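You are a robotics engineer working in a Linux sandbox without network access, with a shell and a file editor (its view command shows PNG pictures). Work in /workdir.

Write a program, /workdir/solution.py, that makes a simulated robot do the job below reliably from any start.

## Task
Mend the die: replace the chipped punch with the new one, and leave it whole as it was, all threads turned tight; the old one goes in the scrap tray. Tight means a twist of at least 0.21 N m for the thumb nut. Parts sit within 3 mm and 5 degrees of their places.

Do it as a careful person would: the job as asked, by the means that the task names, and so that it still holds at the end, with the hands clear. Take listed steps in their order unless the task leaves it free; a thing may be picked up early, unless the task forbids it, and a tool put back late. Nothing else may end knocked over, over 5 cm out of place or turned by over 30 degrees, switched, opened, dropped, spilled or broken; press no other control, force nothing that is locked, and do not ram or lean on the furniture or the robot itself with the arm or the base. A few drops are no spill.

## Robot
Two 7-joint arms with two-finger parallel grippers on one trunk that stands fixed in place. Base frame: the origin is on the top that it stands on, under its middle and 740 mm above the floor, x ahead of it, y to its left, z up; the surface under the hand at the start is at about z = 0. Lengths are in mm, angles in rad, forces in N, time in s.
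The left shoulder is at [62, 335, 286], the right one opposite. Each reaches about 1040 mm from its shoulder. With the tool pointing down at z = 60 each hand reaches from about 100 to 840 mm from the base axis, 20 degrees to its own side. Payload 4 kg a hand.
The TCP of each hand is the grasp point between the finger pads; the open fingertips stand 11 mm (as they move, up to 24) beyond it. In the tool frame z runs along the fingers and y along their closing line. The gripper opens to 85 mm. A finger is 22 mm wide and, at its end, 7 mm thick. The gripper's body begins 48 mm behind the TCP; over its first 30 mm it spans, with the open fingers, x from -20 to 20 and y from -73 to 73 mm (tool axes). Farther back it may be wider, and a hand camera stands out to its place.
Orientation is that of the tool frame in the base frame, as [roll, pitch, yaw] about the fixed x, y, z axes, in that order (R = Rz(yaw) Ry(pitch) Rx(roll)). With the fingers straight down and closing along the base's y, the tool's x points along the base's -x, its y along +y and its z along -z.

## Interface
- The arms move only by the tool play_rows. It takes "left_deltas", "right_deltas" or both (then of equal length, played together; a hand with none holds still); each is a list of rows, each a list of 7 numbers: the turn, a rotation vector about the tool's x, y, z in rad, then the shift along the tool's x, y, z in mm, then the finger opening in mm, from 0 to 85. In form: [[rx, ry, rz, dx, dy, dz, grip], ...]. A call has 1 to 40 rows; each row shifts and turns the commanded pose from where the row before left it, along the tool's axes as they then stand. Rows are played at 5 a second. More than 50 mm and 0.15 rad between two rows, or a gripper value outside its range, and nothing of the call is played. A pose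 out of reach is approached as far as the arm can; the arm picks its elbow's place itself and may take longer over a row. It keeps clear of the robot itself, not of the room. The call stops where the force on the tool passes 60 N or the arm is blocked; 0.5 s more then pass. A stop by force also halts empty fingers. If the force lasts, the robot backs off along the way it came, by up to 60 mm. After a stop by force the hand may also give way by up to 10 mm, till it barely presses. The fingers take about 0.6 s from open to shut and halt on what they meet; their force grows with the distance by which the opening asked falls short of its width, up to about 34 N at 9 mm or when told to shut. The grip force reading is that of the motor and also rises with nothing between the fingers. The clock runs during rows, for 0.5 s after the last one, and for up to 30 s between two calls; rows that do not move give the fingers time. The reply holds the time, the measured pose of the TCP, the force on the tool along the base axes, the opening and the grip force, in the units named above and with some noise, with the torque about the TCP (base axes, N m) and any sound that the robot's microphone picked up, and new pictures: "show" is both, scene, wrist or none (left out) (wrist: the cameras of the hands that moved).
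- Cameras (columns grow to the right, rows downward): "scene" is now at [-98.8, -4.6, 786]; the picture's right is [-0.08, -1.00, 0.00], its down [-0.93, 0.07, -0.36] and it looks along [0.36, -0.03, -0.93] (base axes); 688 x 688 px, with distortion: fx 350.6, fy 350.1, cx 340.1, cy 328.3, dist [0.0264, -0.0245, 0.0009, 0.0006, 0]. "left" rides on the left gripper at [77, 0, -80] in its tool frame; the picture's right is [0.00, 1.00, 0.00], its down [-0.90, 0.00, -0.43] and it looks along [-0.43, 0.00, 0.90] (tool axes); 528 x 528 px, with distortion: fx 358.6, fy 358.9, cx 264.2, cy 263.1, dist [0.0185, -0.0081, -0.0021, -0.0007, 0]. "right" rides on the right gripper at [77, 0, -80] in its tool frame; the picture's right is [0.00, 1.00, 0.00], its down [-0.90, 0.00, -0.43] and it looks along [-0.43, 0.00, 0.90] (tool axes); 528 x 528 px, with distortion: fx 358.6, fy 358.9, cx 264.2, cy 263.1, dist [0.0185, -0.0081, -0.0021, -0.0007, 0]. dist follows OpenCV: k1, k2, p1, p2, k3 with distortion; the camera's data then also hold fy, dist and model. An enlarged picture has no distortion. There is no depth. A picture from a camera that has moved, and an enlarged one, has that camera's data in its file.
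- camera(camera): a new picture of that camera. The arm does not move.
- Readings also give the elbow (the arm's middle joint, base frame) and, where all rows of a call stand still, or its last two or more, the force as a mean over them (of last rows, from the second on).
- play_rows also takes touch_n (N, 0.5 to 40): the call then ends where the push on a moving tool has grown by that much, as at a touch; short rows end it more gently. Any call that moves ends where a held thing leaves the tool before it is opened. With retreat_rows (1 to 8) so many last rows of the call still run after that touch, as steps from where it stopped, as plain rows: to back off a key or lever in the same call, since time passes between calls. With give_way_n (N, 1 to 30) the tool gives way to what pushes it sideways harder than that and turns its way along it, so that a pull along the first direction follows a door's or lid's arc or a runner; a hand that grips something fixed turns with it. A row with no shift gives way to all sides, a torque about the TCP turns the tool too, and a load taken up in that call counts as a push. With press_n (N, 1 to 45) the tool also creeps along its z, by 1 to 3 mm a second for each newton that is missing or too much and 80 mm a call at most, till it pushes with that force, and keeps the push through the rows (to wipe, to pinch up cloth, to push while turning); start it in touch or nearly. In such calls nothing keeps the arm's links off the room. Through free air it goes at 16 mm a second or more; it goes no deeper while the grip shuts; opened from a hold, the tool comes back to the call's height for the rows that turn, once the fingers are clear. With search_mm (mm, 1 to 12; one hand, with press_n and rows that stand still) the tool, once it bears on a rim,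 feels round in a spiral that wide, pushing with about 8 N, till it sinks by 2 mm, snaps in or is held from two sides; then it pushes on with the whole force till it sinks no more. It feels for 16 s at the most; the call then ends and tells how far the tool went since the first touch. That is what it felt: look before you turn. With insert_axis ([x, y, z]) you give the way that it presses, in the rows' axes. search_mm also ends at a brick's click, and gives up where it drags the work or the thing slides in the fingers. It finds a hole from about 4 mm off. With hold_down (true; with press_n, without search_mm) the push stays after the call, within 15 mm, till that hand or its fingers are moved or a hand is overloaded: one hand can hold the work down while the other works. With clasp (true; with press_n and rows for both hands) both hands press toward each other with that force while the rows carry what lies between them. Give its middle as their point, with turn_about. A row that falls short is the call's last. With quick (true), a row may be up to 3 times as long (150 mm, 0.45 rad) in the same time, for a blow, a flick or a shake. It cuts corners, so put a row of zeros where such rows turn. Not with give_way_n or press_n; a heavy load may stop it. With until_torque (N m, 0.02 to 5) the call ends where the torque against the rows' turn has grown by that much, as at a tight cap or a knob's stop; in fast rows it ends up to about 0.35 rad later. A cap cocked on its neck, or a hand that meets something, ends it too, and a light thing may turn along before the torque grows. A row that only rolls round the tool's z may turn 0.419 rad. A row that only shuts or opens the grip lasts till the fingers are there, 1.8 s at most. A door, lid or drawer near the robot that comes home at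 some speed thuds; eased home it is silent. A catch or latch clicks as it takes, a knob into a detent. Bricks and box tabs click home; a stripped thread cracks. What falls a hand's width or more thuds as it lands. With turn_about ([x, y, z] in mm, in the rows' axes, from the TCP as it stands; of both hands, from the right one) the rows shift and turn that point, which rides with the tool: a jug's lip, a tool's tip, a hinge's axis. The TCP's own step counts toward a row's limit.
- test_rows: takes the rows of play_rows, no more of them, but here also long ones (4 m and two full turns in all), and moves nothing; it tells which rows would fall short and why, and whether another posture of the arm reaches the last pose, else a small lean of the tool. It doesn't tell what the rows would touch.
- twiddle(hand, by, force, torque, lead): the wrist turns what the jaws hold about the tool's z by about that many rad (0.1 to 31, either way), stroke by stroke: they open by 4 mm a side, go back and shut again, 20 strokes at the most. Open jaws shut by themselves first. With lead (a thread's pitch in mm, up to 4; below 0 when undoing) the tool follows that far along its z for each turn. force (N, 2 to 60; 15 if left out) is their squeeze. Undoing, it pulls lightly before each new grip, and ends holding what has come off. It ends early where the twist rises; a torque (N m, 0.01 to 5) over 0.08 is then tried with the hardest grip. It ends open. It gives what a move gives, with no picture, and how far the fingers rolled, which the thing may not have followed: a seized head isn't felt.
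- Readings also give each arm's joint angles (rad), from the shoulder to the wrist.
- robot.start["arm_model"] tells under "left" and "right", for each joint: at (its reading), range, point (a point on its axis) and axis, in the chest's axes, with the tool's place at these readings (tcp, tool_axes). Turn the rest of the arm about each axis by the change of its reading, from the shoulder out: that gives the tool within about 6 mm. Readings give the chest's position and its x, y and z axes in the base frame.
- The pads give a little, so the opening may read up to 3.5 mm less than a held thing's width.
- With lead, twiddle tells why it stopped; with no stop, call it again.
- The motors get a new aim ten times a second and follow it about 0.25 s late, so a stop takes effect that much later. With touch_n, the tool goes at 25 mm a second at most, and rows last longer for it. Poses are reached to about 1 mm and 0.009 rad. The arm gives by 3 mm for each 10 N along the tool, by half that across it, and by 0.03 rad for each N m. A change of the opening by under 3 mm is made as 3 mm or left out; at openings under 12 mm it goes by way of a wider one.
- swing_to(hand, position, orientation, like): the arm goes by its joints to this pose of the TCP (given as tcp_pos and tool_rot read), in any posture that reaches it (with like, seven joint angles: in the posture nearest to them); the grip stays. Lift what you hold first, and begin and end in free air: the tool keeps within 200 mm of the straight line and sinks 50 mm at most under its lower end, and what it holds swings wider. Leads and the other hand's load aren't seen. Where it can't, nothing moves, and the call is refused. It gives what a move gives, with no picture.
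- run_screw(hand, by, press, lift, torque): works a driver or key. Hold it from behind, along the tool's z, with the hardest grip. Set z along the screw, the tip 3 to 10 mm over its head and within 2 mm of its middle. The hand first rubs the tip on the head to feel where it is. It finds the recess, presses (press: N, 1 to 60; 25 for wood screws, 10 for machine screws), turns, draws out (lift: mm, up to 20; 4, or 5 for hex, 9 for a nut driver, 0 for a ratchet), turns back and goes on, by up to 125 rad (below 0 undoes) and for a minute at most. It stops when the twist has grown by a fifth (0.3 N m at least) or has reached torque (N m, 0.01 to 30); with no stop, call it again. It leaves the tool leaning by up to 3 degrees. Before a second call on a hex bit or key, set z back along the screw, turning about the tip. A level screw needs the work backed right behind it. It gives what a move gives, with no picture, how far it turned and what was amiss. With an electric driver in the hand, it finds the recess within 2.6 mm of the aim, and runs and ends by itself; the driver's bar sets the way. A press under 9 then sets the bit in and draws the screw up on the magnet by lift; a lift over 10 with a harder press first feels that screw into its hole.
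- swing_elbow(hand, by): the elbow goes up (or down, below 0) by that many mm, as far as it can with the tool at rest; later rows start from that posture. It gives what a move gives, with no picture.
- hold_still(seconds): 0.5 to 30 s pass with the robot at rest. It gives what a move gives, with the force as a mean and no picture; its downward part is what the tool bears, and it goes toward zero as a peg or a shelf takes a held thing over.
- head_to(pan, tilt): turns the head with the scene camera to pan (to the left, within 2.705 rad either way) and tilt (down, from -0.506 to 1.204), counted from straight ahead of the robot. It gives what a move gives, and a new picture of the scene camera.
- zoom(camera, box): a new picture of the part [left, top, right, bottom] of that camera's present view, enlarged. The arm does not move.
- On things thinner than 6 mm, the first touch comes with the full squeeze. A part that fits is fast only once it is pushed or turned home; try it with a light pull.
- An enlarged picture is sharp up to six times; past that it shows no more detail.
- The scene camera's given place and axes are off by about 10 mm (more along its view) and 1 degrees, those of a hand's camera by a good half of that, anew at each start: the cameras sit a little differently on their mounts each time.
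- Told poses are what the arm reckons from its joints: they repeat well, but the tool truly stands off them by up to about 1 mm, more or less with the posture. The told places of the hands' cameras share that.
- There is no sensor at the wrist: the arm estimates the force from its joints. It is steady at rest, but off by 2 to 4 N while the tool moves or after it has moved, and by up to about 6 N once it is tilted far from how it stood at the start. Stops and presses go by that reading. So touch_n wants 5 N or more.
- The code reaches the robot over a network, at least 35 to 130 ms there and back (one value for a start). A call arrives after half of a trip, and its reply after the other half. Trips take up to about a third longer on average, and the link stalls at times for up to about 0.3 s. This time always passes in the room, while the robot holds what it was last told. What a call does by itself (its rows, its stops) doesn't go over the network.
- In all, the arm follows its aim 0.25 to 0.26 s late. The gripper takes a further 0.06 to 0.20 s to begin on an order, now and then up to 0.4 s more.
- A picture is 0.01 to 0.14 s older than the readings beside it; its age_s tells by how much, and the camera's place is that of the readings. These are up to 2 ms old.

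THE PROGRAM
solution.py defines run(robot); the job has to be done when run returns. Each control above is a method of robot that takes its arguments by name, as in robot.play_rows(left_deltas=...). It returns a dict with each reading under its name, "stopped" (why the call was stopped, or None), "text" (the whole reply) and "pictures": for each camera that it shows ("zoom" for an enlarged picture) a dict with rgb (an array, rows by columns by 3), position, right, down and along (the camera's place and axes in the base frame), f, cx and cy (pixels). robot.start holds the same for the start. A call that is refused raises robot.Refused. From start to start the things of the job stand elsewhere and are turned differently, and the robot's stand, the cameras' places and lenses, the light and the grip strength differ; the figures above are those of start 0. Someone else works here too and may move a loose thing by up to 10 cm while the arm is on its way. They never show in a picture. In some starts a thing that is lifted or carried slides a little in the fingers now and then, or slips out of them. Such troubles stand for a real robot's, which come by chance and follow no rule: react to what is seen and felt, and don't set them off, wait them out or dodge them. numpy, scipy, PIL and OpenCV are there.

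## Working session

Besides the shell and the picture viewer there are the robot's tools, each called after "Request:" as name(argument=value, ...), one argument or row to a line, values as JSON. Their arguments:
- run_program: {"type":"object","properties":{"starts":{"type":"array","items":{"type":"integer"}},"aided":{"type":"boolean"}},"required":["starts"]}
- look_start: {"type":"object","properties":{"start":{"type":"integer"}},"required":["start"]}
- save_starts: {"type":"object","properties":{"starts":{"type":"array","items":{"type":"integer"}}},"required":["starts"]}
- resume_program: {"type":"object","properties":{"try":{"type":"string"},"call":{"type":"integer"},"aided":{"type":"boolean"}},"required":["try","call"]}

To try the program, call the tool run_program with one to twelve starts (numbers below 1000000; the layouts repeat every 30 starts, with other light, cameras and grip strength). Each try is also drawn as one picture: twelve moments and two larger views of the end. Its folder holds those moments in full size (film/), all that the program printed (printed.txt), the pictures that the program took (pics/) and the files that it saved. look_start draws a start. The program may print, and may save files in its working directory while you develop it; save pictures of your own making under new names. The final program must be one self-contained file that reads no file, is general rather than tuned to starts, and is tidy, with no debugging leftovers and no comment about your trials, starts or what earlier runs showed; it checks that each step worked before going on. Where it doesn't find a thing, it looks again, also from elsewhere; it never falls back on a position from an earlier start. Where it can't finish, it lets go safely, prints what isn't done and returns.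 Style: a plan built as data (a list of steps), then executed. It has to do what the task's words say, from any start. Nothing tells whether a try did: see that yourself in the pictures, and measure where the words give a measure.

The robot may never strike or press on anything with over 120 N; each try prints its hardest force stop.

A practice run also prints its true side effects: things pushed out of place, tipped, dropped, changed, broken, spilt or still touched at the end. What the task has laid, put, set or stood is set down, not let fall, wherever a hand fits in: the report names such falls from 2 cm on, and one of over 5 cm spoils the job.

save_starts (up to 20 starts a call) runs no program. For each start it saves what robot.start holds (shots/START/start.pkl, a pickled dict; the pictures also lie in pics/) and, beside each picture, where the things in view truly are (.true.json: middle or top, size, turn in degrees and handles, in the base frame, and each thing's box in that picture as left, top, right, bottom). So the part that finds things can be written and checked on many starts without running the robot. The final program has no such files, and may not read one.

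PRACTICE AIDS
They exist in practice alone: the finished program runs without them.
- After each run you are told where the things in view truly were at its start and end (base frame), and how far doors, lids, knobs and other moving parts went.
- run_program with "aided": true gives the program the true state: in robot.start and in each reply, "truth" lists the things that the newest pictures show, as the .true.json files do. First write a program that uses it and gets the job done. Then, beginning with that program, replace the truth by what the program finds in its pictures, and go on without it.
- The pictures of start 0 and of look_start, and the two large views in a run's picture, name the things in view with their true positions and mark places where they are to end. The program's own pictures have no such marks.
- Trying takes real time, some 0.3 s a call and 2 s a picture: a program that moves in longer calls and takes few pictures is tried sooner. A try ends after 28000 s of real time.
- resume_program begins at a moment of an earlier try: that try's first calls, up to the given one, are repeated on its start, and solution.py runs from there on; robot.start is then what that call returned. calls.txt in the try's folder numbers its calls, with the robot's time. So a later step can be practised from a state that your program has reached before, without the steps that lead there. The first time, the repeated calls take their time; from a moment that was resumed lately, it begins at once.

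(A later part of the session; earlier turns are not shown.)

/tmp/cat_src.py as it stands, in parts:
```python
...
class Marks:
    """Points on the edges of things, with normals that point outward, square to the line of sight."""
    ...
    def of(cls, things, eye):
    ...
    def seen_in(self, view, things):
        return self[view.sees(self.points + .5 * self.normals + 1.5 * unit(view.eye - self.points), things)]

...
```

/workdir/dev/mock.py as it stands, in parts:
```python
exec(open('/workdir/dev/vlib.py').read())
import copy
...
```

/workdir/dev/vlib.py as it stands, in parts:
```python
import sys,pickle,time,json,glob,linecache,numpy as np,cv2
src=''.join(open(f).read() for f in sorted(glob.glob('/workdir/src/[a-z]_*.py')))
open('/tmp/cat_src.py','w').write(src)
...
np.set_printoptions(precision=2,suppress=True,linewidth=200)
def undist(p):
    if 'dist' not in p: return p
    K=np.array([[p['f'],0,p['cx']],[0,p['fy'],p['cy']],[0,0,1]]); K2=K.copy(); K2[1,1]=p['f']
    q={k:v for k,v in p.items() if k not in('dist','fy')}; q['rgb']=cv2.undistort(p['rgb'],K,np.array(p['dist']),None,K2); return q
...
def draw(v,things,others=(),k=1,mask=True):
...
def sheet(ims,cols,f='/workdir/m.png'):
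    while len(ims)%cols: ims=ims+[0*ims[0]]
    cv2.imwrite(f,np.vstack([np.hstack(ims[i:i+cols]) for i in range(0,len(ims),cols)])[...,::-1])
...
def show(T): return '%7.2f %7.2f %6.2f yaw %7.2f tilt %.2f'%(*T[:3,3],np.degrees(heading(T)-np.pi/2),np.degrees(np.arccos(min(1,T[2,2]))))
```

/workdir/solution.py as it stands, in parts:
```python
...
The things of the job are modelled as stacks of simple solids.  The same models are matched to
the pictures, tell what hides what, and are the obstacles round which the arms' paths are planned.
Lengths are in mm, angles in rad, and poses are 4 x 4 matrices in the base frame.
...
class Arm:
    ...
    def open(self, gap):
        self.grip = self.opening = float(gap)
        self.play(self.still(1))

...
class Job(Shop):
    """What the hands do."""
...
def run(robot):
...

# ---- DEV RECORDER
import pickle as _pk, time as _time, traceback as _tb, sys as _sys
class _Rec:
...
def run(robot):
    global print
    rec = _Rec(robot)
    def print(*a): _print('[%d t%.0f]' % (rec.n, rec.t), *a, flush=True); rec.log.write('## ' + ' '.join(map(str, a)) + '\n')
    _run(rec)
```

```bash
cd /workdir; tail -1 runs/012_start*/log.txt | cut -c1-200; ls runs/012_start0 ; ls runs/012_start0/pics | wc -l; sed -n 1,140p runs/012_start0/log.txt | cut -c1-230
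```

```text
calls.txt
film
film.png
log.txt
pics
printed.txt
rec.pkl
solution.py
494
## look round
1 t1.2 R2 head_to [look_round]   
2 t1.2 R3 zoom [view<look_round] scene [0, 0, 688, 688]  
3 t6.6 R13 play_rows [play<follow<move<travel] r [471.8, -269.0, 340.4] rot [3.14, 0.0, 3.14] F [1.2, 0.5, -1.3] tz 0.04 gap 85.1 gf 0.0  
4 t11.1 R16 swing_to [swing<travel<travel<rest] r [342.2, -574.1, 341.1] rot [-3.08, 0.08, 0.81] F [2.8, 0.3, -0.5] tz 0.04 gap 85.1 gf 0.0  
5 t15.7 R19 swing_to [swing<travel<travel<rest] r [56.5, -664.3, 376.2] rot [-3.14, -0.0, -1.57] F [3.3, 0.1, -1.6] tz 0.02 gap 85.1 gf 0.0  
6 t15.7 R20 test_rows [accepts<travel<travel<rest] every row is in reach  
7 t19.1 R21 swing_to [swing<travel<travel<rest] l [457.1, 389.6, 333.0] rot [3.13, 0.03, -1.57] F [-1.9, 0.4, 0.5] tz -0.03 gap 85.1 gf 0.1  
8 t22.2 R23 swing_to [swing<travel<travel<rest] l [278.1, 583.1, 359.9] rot [-3.12, 0.03, -0.0] F [-0.1, 0.5, -0.4] tz 0.03 gap 85.1 gf 0.0  
9 t25.5 R25 swing_to [swing<travel<travel<rest] l [61.6, 595.3, 376.0] rot [3.14, 0.0, 1.57] F [-0.3, 0.4, -1.1] tz -0.04 gap 85.1 gf 0.0  
10 t25.5 R25 test_rows [accepts<travel<travel<rest] every row is in reach  
11 t25.5 R26 zoom [view<look_round] scene [0, 0, 688, 688]  
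## take stock of the bench
12 t30.7 R37 play_rows [play<open<calibrate<engage] r [56.8, -664.4, 376.1] rot [-3.14, -0.0, -1.57] F [2.8, -0.1, -1.1] tz 0.03 gap 85.1 gf 0.1  
13 t33.3 R39 swing_to [swing<travel<travel<calibrate] r [276.8, -606.3, 367.8] rot [3.14, -0.0, -1.44] F [0.2, -0.5, 0.3] tz -0.01 gap 85.1 gf 0.0  
14 t35.7 R40 swing_to [swing<travel<travel<calibrate] r [419.0, -415.4, 359.6] rot [3.14, -0.01, -1.31] F [0.3, -1.0, -0.7] tz 0.0 gap 85.1 gf 0.1  
15 t38.1 R41 swing_to [swing<travel<travel<calibrate] r [409.0, -166.8, 350.1] rot [-3.14, 0.0, -1.18] F [2.4, -1.4, -0.2] tz 0.03 gap 85.1 gf 0.0  
16 t40.6 R43 swing_to [swing<travel<travel<calibrate] r [238.8, 30.4, 340.5] rot [3.14, -0.0, -1.05] F [1.6, 0.0, -1.1] tz 0.04 gap 85.1 gf 0.1  
17 t40.6 R43 test_rows [accepts<travel<travel<calibrate] every row is in reach  
18 t42.1 R44 play_rows [play<follow<move<travel] r [240.0, 29.1, 259.5] rot [-3.14, 0.0, -1.04] F [1.6, 1.0, 0.1] tz -0.01 gap 85.1 gf 0.0  
19 t42.1 R45 zoom [view<calibrate<engage<take_stock] right [0, 0, 528, 528]  
20 t47.2 R48 swing_to [swing<travel<travel<calibrate] r [223.7, -26.8, 199.6] rot [3.14, 0.0, 0.26] F [2.3, 0.3, -0.5] tz 0.01 gap 85.1 gf 0.0  
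21 t47.2 R49 test_rows [accepts<travel<travel<calibrate] every row is in reach  
22 t47.2 R49 zoom [view<calibrate<engage<take_stock] right [0, 0, 528, 528]  
23 t48.7 R50 play_rows [play<follow<move<travel] r [223.6, -27.1, 210.3] rot [3.14, 0.0, 0.26] F [1.8, 0.1, -1.4] tz 0.03 gap 85.1 gf 0.0  
24 t51.8 R52 swing_to [swing<travel<travel<calibrate] r [186.8, -10.9, 235.0] rot [-3.14, 0.0, 1.18] F [2.7, 1.2, -1.5] tz -0.03 gap 85.1 gf 0.0  
25 t55.0 R54 swing_to [swing<travel<travel<calibrate] r [147.7, 0.0, 259.7] rot [3.14, 0.0, 2.09] F [2.2, 0.2, -0.2] tz -0.08 gap 85.1 gf 0.1  
26 t55.0 R54 test_rows [accepts<travel<travel<calibrate] every row is in reach  
27 t55.0 R55 zoom [view<calibrate<engage<take_stock] right [0, 0, 528, 528]  
28 t60.1 R58 swing_to [swing<travel<travel<calibrate] r [181.4, 43.1, 199.8] rot [-3.14, 0.0, -2.88] F [0.6, -1.0, 0.4] tz 0.11 gap 85.1 gf 0.0  
29 t60.1 R58 test_rows [accepts<travel<travel<calibrate] every row is in reach  
30 t60.1 R59 zoom [view<calibrate<engage<take_stock] right [0, 0, 528, 528]  
31 t63.3 R62 play_rows [play<follow<move<travel] r [180.7, 42.4, 340.7] rot [-3.14, 0.0, -2.88] F [0.9, 1.5, -1.3] tz 0.02 gap 85.1 gf 0.0  
32 t66.0 R63 swing_to [swing<travel<travel<rest] r [382.9, -133.2, 349.8] rot [-3.14, 0.0, 2.16] F [1.1, 1.5, -0.7] tz 0.0 gap 85.1 gf 0.1  
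33 t68.5 R65 swing_to [swing<travel<travel<rest] r [418.8, -388.9, 359.0] rot [-3.14, 0.01, 0.92] F [0.9, 0.8, -0.3] tz 0.08 gap 85.1 gf 0.1  
34 t71.1 R67 swing_to [swing<travel<travel<rest] r [284.8, -597.5, 368.1] rot [-3.14, 0.0, -0.33] F [2.9, 0.2, 0.0] tz 0.21 gap 85.1 gf 0.1  
35 t73.6 R68 swing_to [swing<travel<travel<rest] r [56.4, -664.7, 376.0] rot [3.14, -0.0, -1.57] F [2.3, 0.9, -0.6] tz -0.02 gap 85.1 gf 0.1  
36 t73.6 R69 test_rows [accepts<travel<travel<rest] every row is in reach  
37 t73.6 R70 zoom [view<take_stock] scene [0, 0, 688, 688]  
## find the scrap tray
## find the new punch
38 t73.6 R73 zoom [view<searches<find] scene [413, 131, 605, 323]  
39 t73.6 R74 zoom [view<searches<find] scene [418, 197, 627, 406]  
40 t73.6 R75 zoom [view<searches<find] scene [424, 275, 655, 506]  
41 t73.6 R76 zoom [view<searches<find] scene [311, 130, 502, 321]  
42 t73.6 R77 zoom [view<searches<find] scene [306, 195, 515, 404]  
43 t73.6 R79 zoom [view<searches<find] scene [301, 273, 531, 503]  
44 t73.6 R79 zoom [view<searches<find] scene [209, 129, 400, 320]  
45 t73.6 R80 zoom [view<searches<find] scene [195, 193, 403, 401]  
46 t73.6 R82 zoom [view<searches<find] scene [178, 271, 408, 501]  
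47 t73.6 R83 zoom [view<searches<find] scene [107, 127, 297, 317]  
48 t73.6 R84 zoom [view<searches<find] scene [84, 192, 292, 400]  
49 t73.6 R85 zoom [view<searches<find] scene [57, 269, 286, 498]  
50 t88.1 R101 swing_to [swing<travel<travel<look_at] r [298.9, -553.5, 319.7] rot [3.14, -0.0, -0.79] F [0.3, -0.5, -0.9] tz 0.1 gap 85.1 gf 0.1  
51 t90.8 R104 swing_to [swing<travel<travel<look_at] r [368.5, -305.6, 266.4] rot [3.14, -0.0, 0.0] F [1.8, 0.4, -0.2] tz 0.07 gap 85.1 gf 0.1  
52 t93.8 R106 swing_to [swing<travel<travel<look_at] r [234.6, -106.5, 217.0] rot [3.14, 0.0, 0.79] F [2.0, 0.3, -1.1] tz 0.12 gap 85.1 gf 0.0  
53 t93.8 R107 test_rows [accepts<travel<travel<look_at] every row is in reach  
54 t93.8 R107 zoom [view<locate<inspect<find] right [170, 136, 347, 313]  
55 t93.8 R108 zoom [view<inspect<find] right [0, 0, 528, 528]  
## unscrew the first nut
56 t95.7 R109 play_rows [play<open<hover<reach_nut] r [234.7, -106.8, 216.7] rot [-3.14, 0.0, 0.78] F [2.4, 0.5, -1.1] tz 0.15 gap 42.8 gf 0.1  
57 t97.6 R111 swing_to [swing<travel<travel<hover] r [160.6, -19.0, 170.8] rot [3.14, -0.0, 1.31] F [2.6, -0.9, -0.5] tz 0.03 gap 42.8 gf 0.1  
58 t97.6 R111 test_rows [accepts<travel<travel<hover] every row is in reach  
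59 t97.6 R112 zoom [view<locate<measure<hover] right [87, 0, 523, 436]  
60 t97.6 R113 zoom [view<measure<hover<reach_nut] right [179, 209, 337, 367]  
61 t99.5 R114 play_rows [play<approach<straddle<reach_nut] r [162.5, -22.0, 152.7] rot [-3.13, 0.0, 1.31] F [0.9, -0.1, 0.7] tz 0.08 gap 42.8 gf 0.0  
62 t99.5 R116 zoom [view<locate<measure<straddle] right [55, 0, 527, 472]  
63 t99.5 R117 zoom [view<measure<straddle<reach_nut] right [161, 215, 339, 393]  
64 t101.0 R118 play_rows [play<follow<move<align] r [162.3, -19.8, 153.9] rot [3.14, 0.0, 1.31] F [1.2, -1.2, 0.3] tz 0.18 gap 42.8 gf 0.1  
65 t102.0 R118 play_rows [play<follow<move<align] r [161.3, -20.0, 153.9] rot [3.14, -0.0, 1.31] F [1.3, 0.4, -0.2] tz -0.07 gap 42.8 gf 0.1  
66 t103.0 R119 play_rows [play<follow<move<align] r [161.4, -19.7, 155.0] rot [3.14, -0.0, 1.31] F [0.5, -0.2, -0.8] tz 0.01 gap 42.8 gf 0.0  
67 t104.0 R120 play_rows [play<follow<move<align] r [162.4, -20.5, 153.7] rot [-3.14, -0.0, 1.31] F [1.1, 1.4, 0.2] tz -0.03 gap 42.8 gf 0.0  
68 t106.7 R121 play_rows [play<feel<straddle<reach_nut] r [162.4, -20.8, 124.6] rot [-3.13, 0.0, 1.31] F [0.7, -1.1, 0.2] tz 0.2 gap 42.8 gf 0.0  
69 t106.7 R122 test_rows [accepts<free_roll<wind_up<unscrew] every row is in reach  
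70 t111.5 R125 play_rows [play<roll<wind_up<unscrew] r [162.6, -20.8, 124.9] rot [3.14, -0.0, -2.3] F [1.5, 0.5, -0.9] tz 0.05 gap 42.8 gf 0.0  
71 t111.5 R126 zoom [view<locate<measure<wind_up] right [26, 85, 468, 527]  
72 t111.5 R127 zoom [view<measure<wind_up<unscrew] right [146, 246, 362, 462]  
73 t113.0 R128 play_rows [play<follow<move<align] r [160.6, -19.3, 124.3] rot [3.14, -0.0, -2.3] F [1.8, -0.5, 0.4] tz -0.01 gap 42.8 gf 0.0  
74 t114.1 R129 play_rows [play<follow<move<align] r [161.4, -19.4, 124.1] rot [-3.14, 0.0, -2.3] F [0.1, 0.3, -0.1] tz 0.06 gap 42.8 gf 0.0  
75 t114.1 R130 test_rows [accepts<free_roll<wind_up<unscrew] every row is in reach  
76 t115.7 R136 play_rows [play<shut<unscrew<take_off] r [161.6, -19.6, 124.1] rot [-3.14, 0.0, -2.3] F [0.9, -0.7, -0.7] tz 0.06 gap 29.7 gf 33.8  
77 t116.7 R142 play_rows [play<shut<unscrew<take_off] r [161.6, -19.6, 124.1] rot [-3.14, 0.0, -2.3] F [1.1, -0.7, -0.2] tz 0.16 gap 29.7 gf 33.7  
78 t124.2 R177 play_rows [play<roll<unscrew<take_off] r [161.8, -19.7, 125.6] rot [-3.14, 0.0, -2.07] F [1.2, -0.5, -1.0] tz 0.0 gap 29.7 gf 34.3  
79 t125.4 R181 play_rows [play<open<unscrew<take_off] r [161.8, -19.7, 125.5] rot [3.14, 0.0, -2.08] F [1.6, -0.1, -1.1] tz -0.02 gap 43.7 gf 0.1  
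80 t125.4 R181 test_rows [accepts<free_roll<wind_up<unscrew] every row is in reach  
81 t133.0 R185 play_rows [play<roll<wind_up<unscrew] r [161.9, -19.7, 125.7] rot [-3.14, 0.0, -2.3] F [1.7, 0.4, -0.2] tz -0.01 gap 43.7 gf 0.1  
82 t133.0 R186 zoom [view<locate<measure<wind_up] right [26, 87, 466, 527]  
83 t133.0 R186 zoom [view<measure<wind_up<unscrew] right [145, 245, 361, 461]  
84 t134.5 R187 play_rows [play<follow<move<align] r [161.6, -18.8, 125.4] rot [3.14, -0.0, -2.3] F [0.6, 0.0, -1.7] tz -0.04 gap 43.7 gf 0.0  
85 t134.5 R187 test_rows [accepts<free_roll<wind_up<unscrew] every row is in reach  
86 t136.2 R192 play_rows [play<shut<unscrew<take_off] r [162.1, -19.3, 125.5] rot [3.14, -0.0, -2.3] F [2.0, -2.2, -2.1] tz -0.03 gap 29.9 gf 33.4  
87 t137.2 R196 play_rows [play<shut<unscrew<take_off] r [162.1, -19.3, 125.5] rot [3.14, -0.0, -2.3] F [2.1, -2.2, -2.0] tz -0.03 gap 29.9 gf 34.5  
88 t144.7 R230 play_rows [play<roll<unscrew<take_off] r [161.9, -19.5, 126.8] rot [-3.14, 0.0, -2.08] F [3.5, -2.9, -1.5] tz 0.13 gap 29.9 gf 34.0  
89 t145.7 R233 play_rows [play<open<unscrew<take_off] r [160.9, -18.2, 127.1] rot [-3.14, 0.0, -2.08] F [1.5, -1.0, -1.4] tz 0.08 gap 42.8 gf 0.1  
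90 t145.7 R233 test_rows [accepts<free_roll<wind_up<unscrew] every row is in reach  
91 t153.3 R236 play_rows [play<roll<wind_up<unscrew] r [161.5, -18.5, 126.8] rot [3.14, 0.0, -2.3] F [1.6, -0.7, -0.1] tz -0.02 gap 42.8 gf 0.0  
92 t153.3 R237 zoom [view<locate<measure<wind_up] right [25, 88, 464, 527]  
93 t153.3 R238 zoom [view<measure<wind_up<unscrew] right [140, 242, 357, 459]  
94 t154.7 R239 play_rows [play<follow<move<align] r [161.4, -19.5, 127.0] rot [3.14, 0.0, -2.3] F [1.7, 0.3, -0.9] tz -0.06 gap 42.8 gf 0.0  
95 t154.7 R239 test_rows [accepts<free_roll<wind_up<unscrew] every row is in reach  
96 t156.1 R242 play_rows [play<shut<unscrew<take_off] r [161.6, -19.7, 127.0] rot [3.14, 0.0, -2.3] F [1.7, 0.4, -0.8] tz 0.02 gap 28.8 gf 34.3  
97 t157.1 R245 play_rows [play<shut<unscrew<take_off] r [161.6, -19.7, 127.0] rot [3.14, 0.0, -2.3] F [1.7, 0.4, -0.9] tz 0.01 gap 28.8 gf 34.0  
98 t164.6 R277 play_rows [play<roll<unscrew<take_off] r [161.7, -19.6, 128.2] rot [3.14, -0.0, -2.08] F [2.0, 0.1, -1.8] tz 0.02 gap 28.8 gf 33.3  
99 t165.6 R280 play_rows [play<open<unscrew<take_off] r [160.9, -19.7, 128.5] rot [3.14, -0.0, -2.08] F [2.7, 0.9, -1.0] tz 0.06 gap 43.2 gf 0.1  
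100 t165.6 R280 test_rows [accepts<free_roll<wind_up<unscrew] every row is in reach  
101 t173.2 R284 play_rows [play<roll<wind_up<unscrew] r [161.8, -19.7, 128.1] rot [3.14, 0.0, -2.3] F [1.8, 0.6, -0.5] tz 0.0 gap 43.2 gf 0.0  
102 t173.2 R285 zoom [view<locate<measure<wind_up] right [27, 91, 463, 527]  
103 t173.2 R286 zoom [view<measure<wind_up<unscrew] right [144, 244, 361, 461]  
104 t174.6 R286 play_rows [play<follow<move<align] r [160.5, -19.5, 128.4] rot [3.14, 0.0, -2.3] F [2.2, 0.6, -0.7] tz 0.07 gap 43.2 gf 0.0  
105 t175.7 R287 play_rows [play<follow<move<align] r [161.6, -19.3, 129.3] rot [3.14, 0.0, -2.3] F [1.3, -0.9, -1.9] tz 0.09 gap 43.2 gf 0.1  
106 t176.7 R287 play_rows [play<follow<move<align] r [160.6, -19.4, 128.4] rot [-3.14, -0.0, -2.3] F [1.0, -0.4, -0.1] tz 0.13 gap 43.2 gf 0.1  
107 t177.7 R288 play_rows [play<follow<move<align] r [161.1, -20.7, 129.2] rot [3.14, 0.0, -2.3] F [0.0, 1.0, -0.3] tz -0.01 gap 43.2 gf 0.1  
108 t177.7 R288 test_rows [accepts<free_roll<wind_up<unscrew] every row is in reach  
109 t179.6 R293 play_rows [play<shut<unscrew<take_off] r [161.1, -20.5, 129.3] rot [3.14, 0.0, -2.29] F [1.4, -0.2, -0.9] tz -0.05 gap 29.9 gf 33.8  
110 t180.7 R297 play_rows [play<shut<unscrew<take_off] r [161.2, -20.5, 129.3] rot [3.13, 0.0, -2.29] F [1.9, -0.5, -1.0] tz -0.02 gap 29.9 gf 33.5  
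111 t188.1 R326 play_rows [play<roll<unscrew<take_off] r [161.5, -20.6, 130.2] rot [3.14, 0.0, -2.07] F [0.7, 1.4, -0.5] tz -0.03 gap 29.9 gf 33.9  
112 t189.1 R329 play_rows [play<open<unscrew<take_off] r [161.4, -20.6, 130.2] rot [3.14, 0.0, -2.07] F [0.9, 1.4, -1.0] tz -0.04 gap 42.8 gf 0.0  
113 t189.1 R329 test_rows [accepts<free_roll<wind_up<unscrew] every row is in reach  
114 t196.7 R334 play_rows [play<roll<wind_up<unscrew] r [161.6, -20.4, 130.2] rot [-3.14, 0.0, -2.29] F [1.2, 1.2, -0.3] tz 0.0 gap 42.8 gf 0.0  
115 t196.7 R335 zoom [view<locate<measure<wind_up] right [30, 95, 462, 527]  
116 t196.7 R336 zoom [view<measure<wind_up<unscrew] right [145, 245, 361, 461]  
117 t198.2 R336 play_rows [play<follow<move<align] r [160.8, -19.2, 129.4] rot [3.14, -0.0, -2.29] F [1.8, 0.2, -0.4] tz 0.07 gap 42.8 gf 0.1  
118 t199.3 R337 play_rows [play<follow<move<align] r [161.4, -20.3, 129.3] rot [-3.14, 0.0, -2.3] F [0.9, 0.1, 0.0] tz 0.15 gap 42.8 gf 0.1  
119 t200.3 R338 play_rows [play<follow<move<align] r [161.5, -18.9, 130.6] rot [-3.14, -0.0, -2.29] F [1.7, 0.3, -1.0] tz 0.14 gap 42.8 gf 0.0  
120 t201.3 R339 play_rows [play<follow<move<align] r [160.6, -20.3, 129.5] rot [3.14, -0.0, -2.29] F [2.1, -0.6, -0.6] tz 0.15 gap 42.8 gf 0.0  
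121 t201.3 R339 test_rows [accepts<free_roll<wind_up<unscrew] every row is in reach  
122 t202.8 R342 play_rows [play<shut<unscrew<take_off] r [161.1, -20.5, 129.5] rot [3.14, -0.0, -2.29] F [3.7, -1.0, 0.0] tz 0.14 gap 29.7 gf 33.7  
123 t203.8 R346 play_rows [play<shut<unscrew<take_off] r [161.1, -20.5, 129.5] rot [3.14, -0.0, -2.29] F [4.1, -1.3, -0.1] tz 0.14 gap 29.7 gf 33.9  
124 t211.2 R380 play_rows [play<roll<unscrew<take_off] r [161.5, -20.3, 130.7] rot [3.14, -0.0, -2.06] F [4.9, 0.8, -0.9] tz 0.01 gap 29.2 gf 34.1  
125 t212.9 R388 play_rows [play<feel<draw<unscrew] r [161.6, -20.3, 130.7] rot [3.14, -0.0, -2.06] F [3.3, 0.8, -0.1] tz 0.06 gap 29.2 gf 34.2 stopped in row 5 (right hand): the force on the tool changed by as much as was asked; t
126 t213.9 R393 play_rows [play<follow<move<draw] r [161.6, -20.3, 130.7] rot [3.14, -0.0, -2.07] F [4.8, 0.4, -0.1] tz 0.05 gap 29.2 gf 33.7  
127 t215.1 R397 play_rows [play<open<unscrew<take_off] r [160.4, -20.2, 130.6] rot [3.14, -0.0, -2.07] F [2.3, -0.4, -0.9] tz 0.05 gap 43.2 gf 0.0  
128 t215.1 R397 test_rows [accepts<free_roll<wind_up<unscrew] every row is in reach  
129 t222.8 R402 play_rows [play<roll<wind_up<unscrew] r [160.3, -20.1, 131.0] rot [-3.14, 0.0, -2.29] F [1.4, 0.6, -0.9] tz -0.06 gap 43.2 gf 0.0  
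130 t222.8 R402 zoom [view<locate<measure<wind_up] right [29, 96, 460, 527]  
131 t222.8 R403 zoom [view<measure<wind_up<unscrew] right [142, 247, 357, 462]  
132 t224.2 R404 play_rows [play<follow<move<align] r [161.4, -18.8, 131.2] rot [-3.14, 0.0, -2.29] F [0.2, -0.1, -1.0] tz 0.01 gap 43.2 gf 0.0  
133 t225.2 R404 play_rows [play<follow<move<align] r [160.8, -20.4, 131.0] rot [3.13, -0.0, -2.29] F [1.2, 0.2, -0.6] tz 0.01 gap 43.2 gf 0.0  
134 t226.2 R405 play_rows [play<follow<move<align] r [160.8, -19.4, 131.0] rot [-3.14, 0.0, -2.29] F [0.9, -0.3, -1.1] tz 0.14 gap 43.2 gf 0.0  
135 t226.2 R405 test_rows [accepts<free_roll<wind_up<unscrew] every row is in reach  tail: option used in invalid context -- 1
```

View /workdir/runs/012_start0/film.png

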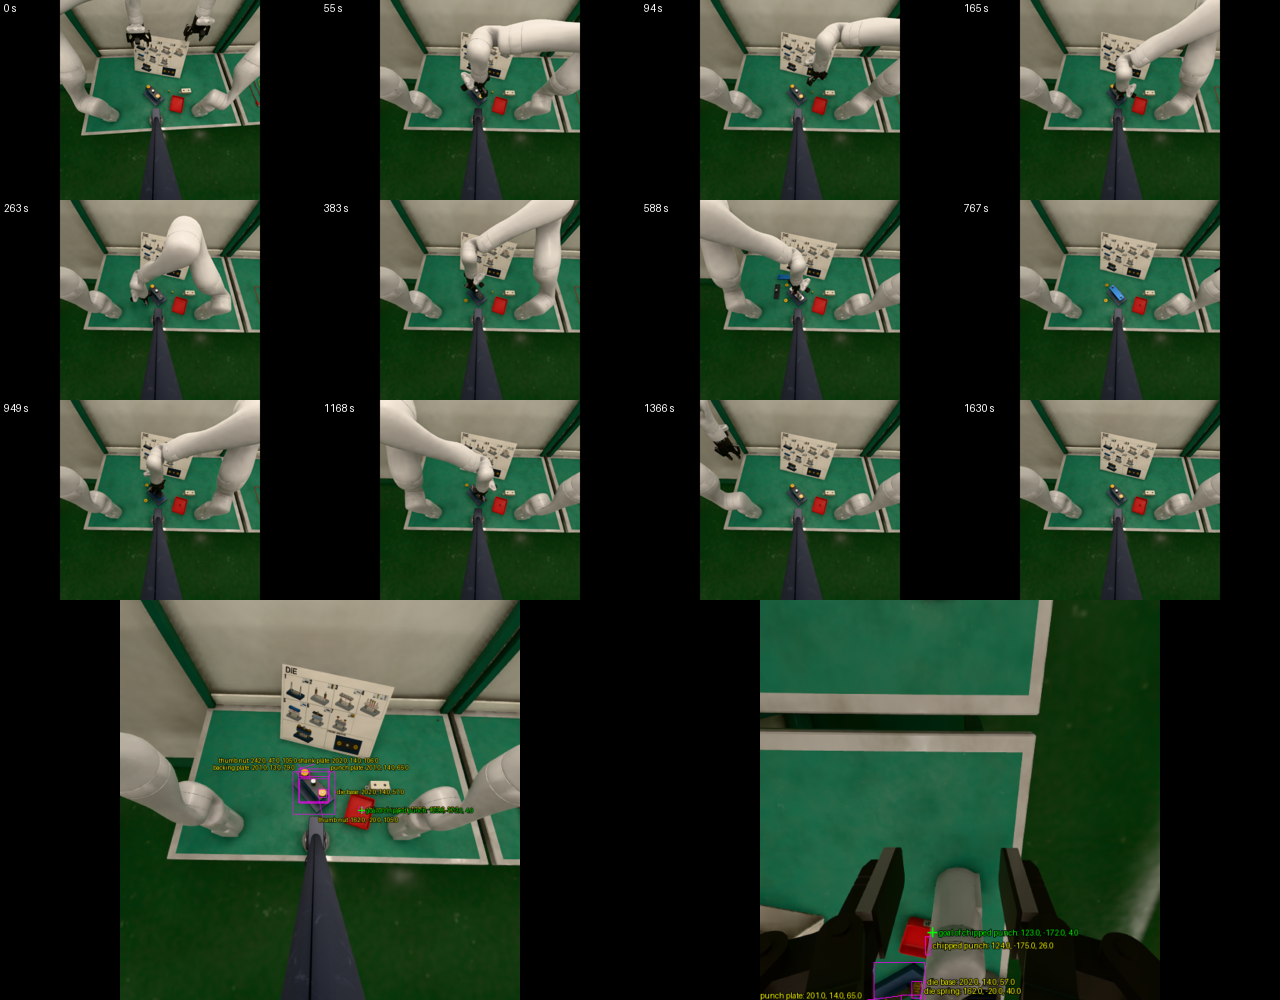

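```bash
cd /workdir; cat > dev/replay.py <<'EOF'
"""usage: exec(open('dev/replay.py').read()); G,rb=load('runs/012_start1'); patch G; rb.play(until)"""
import sys,pickle,glob,os,re,time,numpy as np,cv2,copy
np.set_printoptions(precision=2,suppress=True,linewidth=200)
class Refused(Exception): pass
class End(BaseException): pass
def records(d):
    R=[]; f=open(d+'/rec.pkl','rb')
    while True:
        try: R.append(pickle.load(f))
        except EOFError: break
    files=sorted(glob.glob(d+'/pics/*.png'),key=lambda p:(int(os.path.basename(p).split('_')[0]),p)); i=0
    for name,k,r in R:
        if isinstance(r,dict):
            for c in sorted(r['pictures']):
                assert files[i].endswith(c+'.png'),(files[i],c); r['pictures'][c]['file']=files[i]; i+=1
    return R
def loaded(r):
    r=dict(r); P={}
    for c,p in r['pictures'].items():
        rgb=np.ascontiguousarray(cv2.imread(p['file'])[...,::-1]); assert int(rgb.sum())==p['rgb'][1]; P[c]={**p,'rgb':rgb}
    r['pictures']=P; return r
class Replay:
    Refused=Refused
    def __init__(s,d,until=10**9):
        s.R=records(d); s.n=0; s.start=loaded(s.R[0][2]); s.until=until; s.truth={}; s.diverged=None
    def __getattr__(s,name):
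        def call(**k):
            if s.n>=s.until or s.n+1>=len(s.R): raise End()
            nm,kk,r=s.R[s.n+1]
            if nm!=name: print('DIVERGED at',s.n+1,nm,name); raise End()
            s.n+=1
            if isinstance(r,str): raise Refused(r)
            s.truth=r.get('truth',s.truth); return loaded(r)
        return call
def load(d,until=10**9,current=False):
    src=''.join(open(f).read() for f in sorted(glob.glob('/workdir/src/[a-z]_*.py'))) if current else open(d+'/solution.py').read().split('# ---- DEV RECORDER')[0]
    import types; m=types.ModuleType('sol'); sys.modules['sol']=m; open('/tmp/replay_src.py','w').write(src); exec(compile(src,'/tmp/replay_src.py','exec'),m.__dict__)
    rb=Replay(d,until); m.print=lambda *a:print('[%d]'%rb.n,*a)
    v=open('/workdir/dev/vlib.py').read(); exec('import pickle,json\n'+v[v.index('def undist'):],m.__dict__)
    J=m.Job.__init__
    def init(s,r): J(s,r); rb.__dict__['job']=s
    m.Job.__init__=init
    return m,rb
def play(m,rb):
    try: m.run(rb)
    except End: pass
def wrap(obj,name,after):
    f=getattr(obj,name)
    def g(*a,**k):
        r=f(*a,**k); after(r,*a,**k); return r
    setattr(obj,name,g)
EOF
cat > /tmp/r1.py <<'EOF'
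exec(open('/workdir/dev/replay.py').read())
ims=[]
for d,u in(('runs/012_start1',49),('runs/012_start4',57),('runs/012_start0',55)):
    m,rb=load(d,u)
    def c(r,b,t,v):
        if t.name=='new punch':
            for sc,P in r: print('  cand',rb.n,'%.2f'%sc,m.show(P))
    wrap(m.Bench,'candidates',c)
    def a(r,v,th,o):
        if th[0].name=='new punch' and r>.4 and sys._getframe(3).f_code.co_name!='candidates':
            print('  agree',rb.n,'%.2f'%r,m.show(th[0].pose),sys._getframe(3).f_code.co_name); ims.append(cv2.resize(m.draw(v,th,o),(420,420)))
    wrap(m,'agreement',a)
    play(m,rb); p=rb.job.bench.new_punch; print(d,m.show(p.pose),p.carrier,p.doubt)
m.sheet(ims[:9],3)
EOF
python3 /tmp/r1.py
```

```text
[0] look round
[10] take stock of the bench
[33] find the scrap tray
[33] find the new punch
  cand 45 0.74  492.38 -243.08   0.00 yaw   -0.00 tilt 0.00
  cand 45 0.68  481.54 -239.73   0.00 yaw   -0.00 tilt 0.00
  cand 45 0.68  492.77 -243.23   0.00 yaw   -0.00 tilt 0.00
  cand 45 0.61  481.65 -239.67   0.00 yaw   -0.00 tilt 0.00
  cand 45 0.63  492.82 -243.26   0.00 yaw   -0.00 tilt 0.00
  cand 45 0.78  480.40 -238.99  -0.00 yaw   -0.00 tilt 0.00
  cand 45 0.78  492.48 -243.08   0.00 yaw   -0.00 tilt 0.00
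  cand 45 0.76  480.94 -239.11   0.00 yaw   -0.00 tilt 0.00
  cand 45 0.73  492.58 -243.09   0.00 yaw   -0.00 tilt 0.00
  cand 45 0.58  481.72 -239.52   0.00 yaw    0.00 tilt 0.00
  cand 45 0.61  481.73 -239.48   0.00 yaw    0.00 tilt 0.00
  cand 45 0.74  441.92 -186.64  -0.00 yaw   -0.00 tilt 0.00
  cand 45 0.78  492.31 -242.98   0.00 yaw   -0.00 tilt 0.00
  cand 45 0.71  340.46  -78.07   0.00 yaw   -0.00 tilt 0.00
  cand 45 0.79  431.28 -183.44   0.00 yaw   -0.00 tilt 0.00
  cand 45 0.63  481.30 -239.38   0.00 yaw   -0.00 tilt 0.00
  cand 45 0.54  313.44  -42.02  -0.00 yaw    0.00 tilt 0.00
  cand 45 0.54  327.01 -345.40   2.50 yaw -206.89 tilt 82.51
  cand 45 0.57  325.62 -345.72   2.50 yaw -208.29 tilt 82.51
  cand 45 0.88  286.73 -321.19  -0.00 yaw   -0.00 tilt 0.00
  cand 45 0.78  441.87 -186.66   0.00 yaw   -0.00 tilt 0.00
  cand 45 0.78  492.47 -243.06   0.00 yaw   -0.00 tilt 0.00
  cand 45 0.79  431.28 -183.61   0.00 yaw   -0.00 tilt 0.00
  cand 45 0.62  340.47  -77.91  -0.00 yaw   -0.00 tilt 0.00
  cand 45 0.88  286.70 -321.17   0.00 yaw   -0.00 tilt 0.00
  cand 45 0.46  285.42 -319.92   2.50 yaw  -38.53 tilt 82.51
  cand 45 0.87  286.77 -321.13  -0.00 yaw    0.00 tilt 0.00
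  cand 45 0.82  492.20 -242.90  -0.00 yaw   -0.00 tilt 0.00
  cand 45 0.87  286.72 -321.12   0.00 yaw    0.00 tilt 0.00
  cand 45 0.88  286.76 -321.13  -0.00 yaw    0.00 tilt 0.00
  cand 45 0.74  480.75 -239.06   0.00 yaw    0.00 tilt 0.00
  cand 45 0.76  493.00 -243.15   0.00 yaw   -0.00 tilt 0.00
  cand 45 0.68  340.93  -78.45   0.00 yaw   -0.00 tilt 0.00
  cand 45 0.71  313.76  -41.93  -0.00 yaw    0.00 tilt 0.00
  cand 45 0.87  286.86 -321.14  -0.00 yaw    0.00 tilt 0.00
  cand 45 0.72  442.77 -186.87   0.00 yaw   -0.00 tilt 0.00
  cand 45 0.82  492.11 -242.97   0.00 yaw   -0.00 tilt 0.00
  cand 45 0.73  341.09  -78.40   0.00 yaw   -0.00 tilt 0.00
  cand 45 0.86  286.84 -321.13  -0.00 yaw    0.00 tilt 0.00
  cand 45 0.61  313.88  -41.96  -0.00 yaw   -0.00 tilt 0.00
  cand 45 0.82  286.72 -321.13  -0.00 yaw   -0.00 tilt 0.00
  cand 45 0.81  286.74 -321.12  -0.00 yaw   -0.00 tilt 0.00
  cand 45 0.81  286.71 -321.10  -0.00 yaw   -0.00 tilt 0.00
  cand 45 0.65  313.45  -42.57  -0.00 yaw    0.00 tilt 0.00
  cand 45 0.81  286.73 -321.11  -0.00 yaw   -0.00 tilt 0.00
  agree 48 0.62  284.89 -322.09   0.00 yaw   -0.00 tilt 0.00 confirm
  agree 49 0.83  285.10 -322.24  -0.00 yaw   -0.00 tilt 0.00 confirm
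[49] unscrew the first nut
runs/012_start1  285.10 -322.24  -0.00 yaw   -0.00 tilt 0.00 None 1
[0] look round
[11] take stock of the bench
[37] find the scrap tray
[37] find the new punch
  cand 49 0.65  152.61  -34.46   0.00 yaw    0.00 tilt 0.00
  cand 49 0.67  152.61  -34.47  -0.00 yaw    0.00 tilt 0.00
  cand 49 0.65  152.56  -34.47  -0.00 yaw    0.00 tilt 0.00
  cand 49 0.65  152.59  -34.47   0.00 yaw    0.00 tilt 0.00
  cand 49 0.65  152.59  -34.46   0.00 yaw    0.00 tilt 0.00
  cand 49 0.64  152.61  -34.46  -0.00 yaw    0.00 tilt 0.00
  cand 49 0.76  152.43  -34.22   0.00 yaw    0.00 tilt 0.00
  cand 49 0.77  152.36  -34.07   0.00 yaw    0.00 tilt 0.00
  cand 49 0.74  152.49  -34.25   0.00 yaw    0.00 tilt 0.00
  cand 49 0.74  152.54  -34.24   0.00 yaw    0.00 tilt 0.00
  cand 49 0.58  442.66  206.30   0.00 yaw   -0.00 tilt 0.00
  cand 49 0.60  461.59  122.12   0.00 yaw   -0.00 tilt 0.00
  cand 49 0.58  461.52  122.12   0.00 yaw   -0.00 tilt 0.00
  cand 49 0.50  336.65  162.49   2.50 yaw   48.48 tilt 82.51
  cand 49 0.62  152.70  -34.71  -0.00 yaw   -0.00 tilt 0.00
  cand 49 0.67  196.28  101.90   0.00 yaw   -0.00 tilt 0.00
  cand 49 0.60  196.22  102.08   0.00 yaw   -0.00 tilt 0.00
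  cand 49 0.61  152.69  -34.72  -0.00 yaw   -0.00 tilt 0.00
  cand 49 0.59  442.81  206.23   0.00 yaw    0.00 tilt 0.00
  cand 49 0.65  461.59  122.26   0.00 yaw   -0.00 tilt 0.00
  cand 49 0.48  358.25  175.95   2.50 yaw -261.13 tilt 82.51
  cand 49 0.61  152.69  -34.65   0.00 yaw    0.00 tilt 0.00
  cand 49 0.61  152.67  -34.67   0.00 yaw    0.00 tilt 0.00
  cand 49 0.78  195.62  105.06   0.00 yaw   -0.00 tilt 0.00
  cand 49 0.75  195.68  104.22  -0.00 yaw   -0.00 tilt 0.00
  cand 49 0.61  152.66  -34.65  -0.00 yaw    0.00 tilt 0.00
  cand 49 0.83  195.64  105.09   0.00 yaw   -0.00 tilt 0.00
  cand 49 0.60  416.17  341.77   0.00 yaw   -0.00 tilt 0.00
  cand 49 0.64  442.58  206.30   0.00 yaw   -0.00 tilt 0.00
  cand 49 0.54  462.37  122.49   0.00 yaw   -0.00 tilt 0.00
  cand 49 0.63  359.10  176.47   2.50 yaw -258.27 tilt 82.51
  cand 49 0.50  337.31  163.56   2.50 yaw   48.05 tilt 82.51
  cand 49 0.55  195.82  103.93  -0.00 yaw    0.00 tilt 0.00
  cand 49 0.67  195.84  104.29   0.00 yaw   -0.00 tilt 0.00
  cand 49 0.61  415.82  341.55   0.00 yaw   -0.00 tilt 0.00
  cand 49 0.66  442.57  206.35   0.00 yaw    0.00 tilt 0.00
  cand 49 0.51  462.46  122.72   0.00 yaw   -0.00 tilt 0.00
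  cand 49 0.45  347.38  170.84   2.50 yaw   56.57 tilt 82.51
  cand 49 0.51  360.22  177.22   2.50 yaw -253.70 tilt 82.51
  cand 49 0.64  199.78  100.49  -0.00 yaw    0.00 tilt 0.00
  cand 49 0.73  197.29  100.75   0.00 yaw    0.00 tilt 0.00
  cand 49 0.53  196.72  101.20   0.00 yaw    0.00 tilt 0.00
  cand 49 0.73  197.31  100.63   0.00 yaw    0.00 tilt 0.00
  cand 49 0.57  196.17  101.65   0.00 yaw    0.00 tilt 0.00
  cand 49 0.64  416.02  341.61  -0.00 yaw   -0.00 tilt 0.00
  cand 49 0.64  416.06  341.62   0.00 yaw   -0.00 tilt 0.00
  cand 49 0.63  415.92  341.68   0.00 yaw   -0.00 tilt 0.00
  agree 56 0.75  200.88  105.50   0.00 yaw    0.00 tilt 0.00 confirm
[57] unscrew the first nut
runs/012_start4  200.88  105.50   0.00 yaw    0.00 tilt 0.00 None 1
[0] look round
[11] take stock of the bench
[37] find the scrap tray
[37] find the new punch
  cand 49 0.46  221.35 -230.98  -0.00 yaw    0.00 tilt 0.00
  cand 49 0.46  220.96 -231.76  -0.00 yaw    0.00 tilt 0.00
  cand 49 0.50  233.04 -202.41   2.50 yaw -132.54 tilt 82.51
  cand 49 0.46  219.95 -229.18   0.00 yaw    0.00 tilt 0.00
  cand 49 0.70  250.14 -223.40   2.50 yaw -183.18 tilt 82.51
  cand 49 0.93  227.60 -113.68  -0.00 yaw    0.00 tilt 0.00
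  cand 49 0.58  414.44  -92.25   0.00 yaw   -0.00 tilt 0.00
  cand 49 0.52  392.40 -169.38   0.00 yaw    0.00 tilt 0.00
  cand 49 0.91  227.58 -113.70  -0.00 yaw   -0.00 tilt 0.00
  cand 49 0.49  207.57 -104.95   2.50 yaw  -22.14 tilt 82.51
  cand 49 0.76  227.43 -113.56  -0.00 yaw   -0.00 tilt 0.00
  cand 49 0.56  392.07 -169.19   0.00 yaw    0.00 tilt 0.00
  cand 49 0.60  414.82  -92.14   0.00 yaw   -0.00 tilt 0.00
  cand 49 0.61  453.74   34.85  -0.00 yaw   -0.00 tilt 0.00
  cand 49 0.46  219.78 -232.35  -0.00 yaw    0.00 tilt 0.00
  cand 49 0.76  250.02 -223.81   2.50 yaw -183.75 tilt 82.51
  cand 49 0.83  227.40 -113.43   0.00 yaw   -0.00 tilt 0.00
  cand 49 0.83  227.38 -113.42   0.00 yaw   -0.00 tilt 0.00
  cand 49 0.46  221.47 -231.02  -0.00 yaw    0.00 tilt 0.00
  cand 49 0.53  232.50 -202.01   2.50 yaw -131.45 tilt 82.51
  cand 49 0.91  227.61 -113.59  -0.00 yaw    0.00 tilt 0.00
  cand 49 0.46  465.98   78.09   0.00 yaw   -0.00 tilt 0.00
  cand 49 0.58  414.78  -92.16   0.00 yaw   -0.00 tilt 0.00
  cand 49 0.49  447.06   39.84   0.00 yaw   -0.00 tilt 0.00
  cand 49 0.69  454.02   35.60   0.00 yaw   -0.00 tilt 0.00
  cand 49 0.52  208.55 -105.03   2.50 yaw  -22.47 tilt 82.51
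  cand 49 0.73  227.53 -113.46  -0.00 yaw    0.00 tilt 0.00
  cand 49 0.58  414.51  -92.24  -0.00 yaw   -0.00 tilt 0.00
  cand 49 0.73  227.52 -113.45   0.00 yaw    0.00 tilt 0.00
  cand 49 0.48  459.94   53.02   0.00 yaw    0.00 tilt 0.00
  cand 49 0.71  227.39 -113.56  -0.00 yaw   -0.00 tilt 0.00
  cand 49 0.74  227.37 -113.56  -0.00 yaw   -0.00 tilt 0.00
  agree 54 0.62  230.09 -116.56  -0.00 yaw    0.00 tilt 0.00 confirm
  agree 55 0.49  230.19 -116.18  -0.00 yaw   -0.00 tilt 0.00 confirm
[55] unscrew the first nut
runs/012_start0  230.19 -116.18  -0.00 yaw   -0.00 tilt 0.00 None 1
```

View /workdir/m.png

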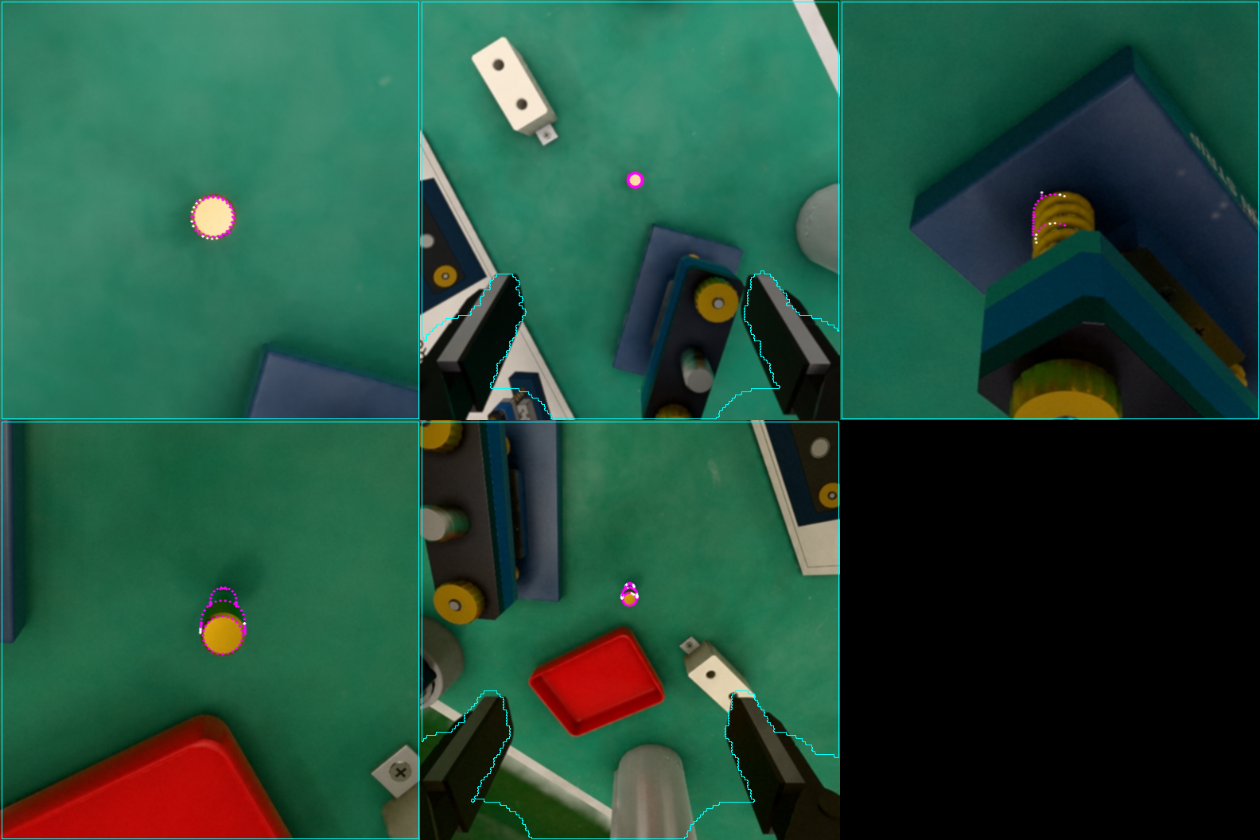

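```bash
cd /workdir; cat > /tmp/r2.py <<'EOF'
exec(open('/workdir/dev/replay.py').read())
ims=[]
d=sys.argv[1]; m,rb=load(d,int(sys.argv[2]))
def e(r,b,t,where,doubt):
    print('  enter',rb.n,t.name,m.show(where),getattr(t.carrier,'name',None),sys._getframe(3).f_code.co_name)
wrap(m.Bench,'enter',e)
rows=[]
def a(r,v,th,o):
    fn=[sys._getframe(i).f_code.co_name for i in range(2,6)]
    if 'candidates' in fn: return
    n=len(m.Marks.of(th,v.eye).seen_in(v,th+o)); rows.append((rb.n,th[0].name,r,n,'<'.join(fn)))
    if r<.55: print('  low',rb.n,th[0].name,'%.2f'%r,n,m.show(th[0].pose),'<'.join(fn)); ims.append(cv2.putText(cv2.resize(m.draw(v,th,o),(400,400)),'%d %s %.2f'%(rb.n,th[0].name,r),(5,20),0,.6,(255,255,0),2))
wrap(m,'agreement',a)
play(m,rb)
import collections; D=collections.defaultdict(list)
for n,name,r,k,fn in rows: D[name,fn.split('<')[0]].append(r)
for k,v in sorted(D.items()): print(k,len(v),np.percentile(v,[0,10,50,100]))
if ims: m.sheet(ims[:12],4,sys.argv[3] if len(sys.argv)>3 else '/workdir/m.png')
EOF
python3 /tmp/r2.py runs/012_start1 560 /workdir/m2.png
```

```text
[0] look round
  enter 2 die  222.18 -199.73   0.00 yaw  -89.31 tilt 0.00 None overlook
  enter 2 leaflet  441.60 -100.64 132.50 yaw  -48.27 tilt 63.03 None overlook
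  enter 2 scrap tray  368.17 -563.00  -0.00 yaw  -30.62 tilt 0.00 None overlook
  enter 2 rack  431.98 -365.59   0.00 yaw  -43.07 tilt 0.00 None overlook
  enter 10 die  222.36 -199.74  -0.00 yaw  -89.25 tilt 0.00 None overlook
  enter 10 leaflet  441.64 -100.76 132.50 yaw  -48.28 tilt 63.03 None overlook
  enter 10 scrap tray  367.31 -564.07   0.00 yaw  -30.73 tilt 0.00 None overlook
  enter 10 rack  431.91 -365.75   0.00 yaw  -43.94 tilt 0.00 None overlook
[10] take stock of the bench
  enter 33 leaflet  426.71 -103.37 132.50 yaw  -48.28 tilt 63.03 None overlook
  enter 33 scrap tray  352.85 -566.63   0.00 yaw  -31.21 tilt 0.00 None overlook
[33] find the scrap tray
[33] find the new punch
  enter 45 new punch  286.73 -321.19  -0.00 yaw   -0.00 tilt 0.00 None perform
  low 49 rack 0.47 80  413.07 -374.72  -0.00 yaw  -45.41 tilt 0.00 match<confirm<refresh<inspect
[49] unscrew the first nut
  low 140 new punch 0.47 96  283.90 -322.61   0.00 yaw   -0.00 tilt 0.00 match<confirm<refresh<look_below
[151] unscrew the second nut
[285] lift off the shank plate
[326] lift off the backing plate
  low 357 backing plate 0.54 114  179.42  -40.09  12.85 yaw  -44.03 tilt 0.27 check_hold<lower<put<bring
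[365] put the chipped punch in the scrap tray
  low 389 new punch 0.48 64  283.34 -323.10  -0.00 yaw   -0.00 tilt 0.00 match<confirm<refresh<calibrate
  low 389 new punch 0.33 66  283.79 -322.71  -0.00 yaw   -0.00 tilt 0.00 match<confirm<refresh<calibrate
  enter 389 new punch  206.95 -202.56  40.00 yaw   89.21 tilt 0.00 die refresh
[424] put in the new punch
[424] put back the backing plate
[459] put back the shank plate
[498] screw the first nut on tight
  low 540 die 0.46 243  206.78 -204.26   0.00 yaw  -91.10 tilt 0.00 match<confirm<locate<measure
  low 547 die 0.42 238  206.59 -203.49   0.00 yaw  -90.84 tilt 0.00 match<confirm<locate<measure
[548]   the die is not where it was
('backing plate', 'check_hold') 7 [0.54 0.55 0.94 0.97]
('backing plate', 'match') 5 [0.82 0.85 0.95 0.95]
('backing plate', 'measure') 3 [0.99 0.99 0.99 0.99]
('chipped punch', 'check_hold') 3 [0.62 0.65 0.74 0.78]
('chipped punch', 'match') 1 [0.87 0.87 0.87 0.87]
('chipped punch', 'measure') 2 [0.88 0.89 0.9  0.92]
('die', '') 8 [0.73 0.74 0.8  0.92]
('die', 'match') 52 [0.42 0.64 0.74 0.98]
('first nut', 'check_hold') 6 [0.96 0.96 1.   1.  ]
('first nut', 'match') 7 [0.93 0.94 1.   1.  ]
('first nut', 'measure') 11 [0.89 0.91 0.99 1.  ]
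('new punch', 'match') 6 [0.33 0.4  0.55 0.83]
('rack', 'match') 3 [0.47 0.52 0.72 0.82]
('scrap tray', 'match') 1 [0.86 0.86 0.86 0.86]
('second nut', 'check_hold') 3 [0.98 0.99 1.   1.  ]
('second nut', 'match') 7 [0.99 0.99 1.   1.  ]
('second nut', 'measure') 11 [0.74 0.9  1.   1.  ]
('shank plate', 'check_hold') 6 [0.88 0.89 0.92 0.94]
('shank plate', 'match') 5 [0.65 0.66 0.94 0.95]
('shank plate', 'measure') 3 [0.87 0.88 0.88 0.89]
```

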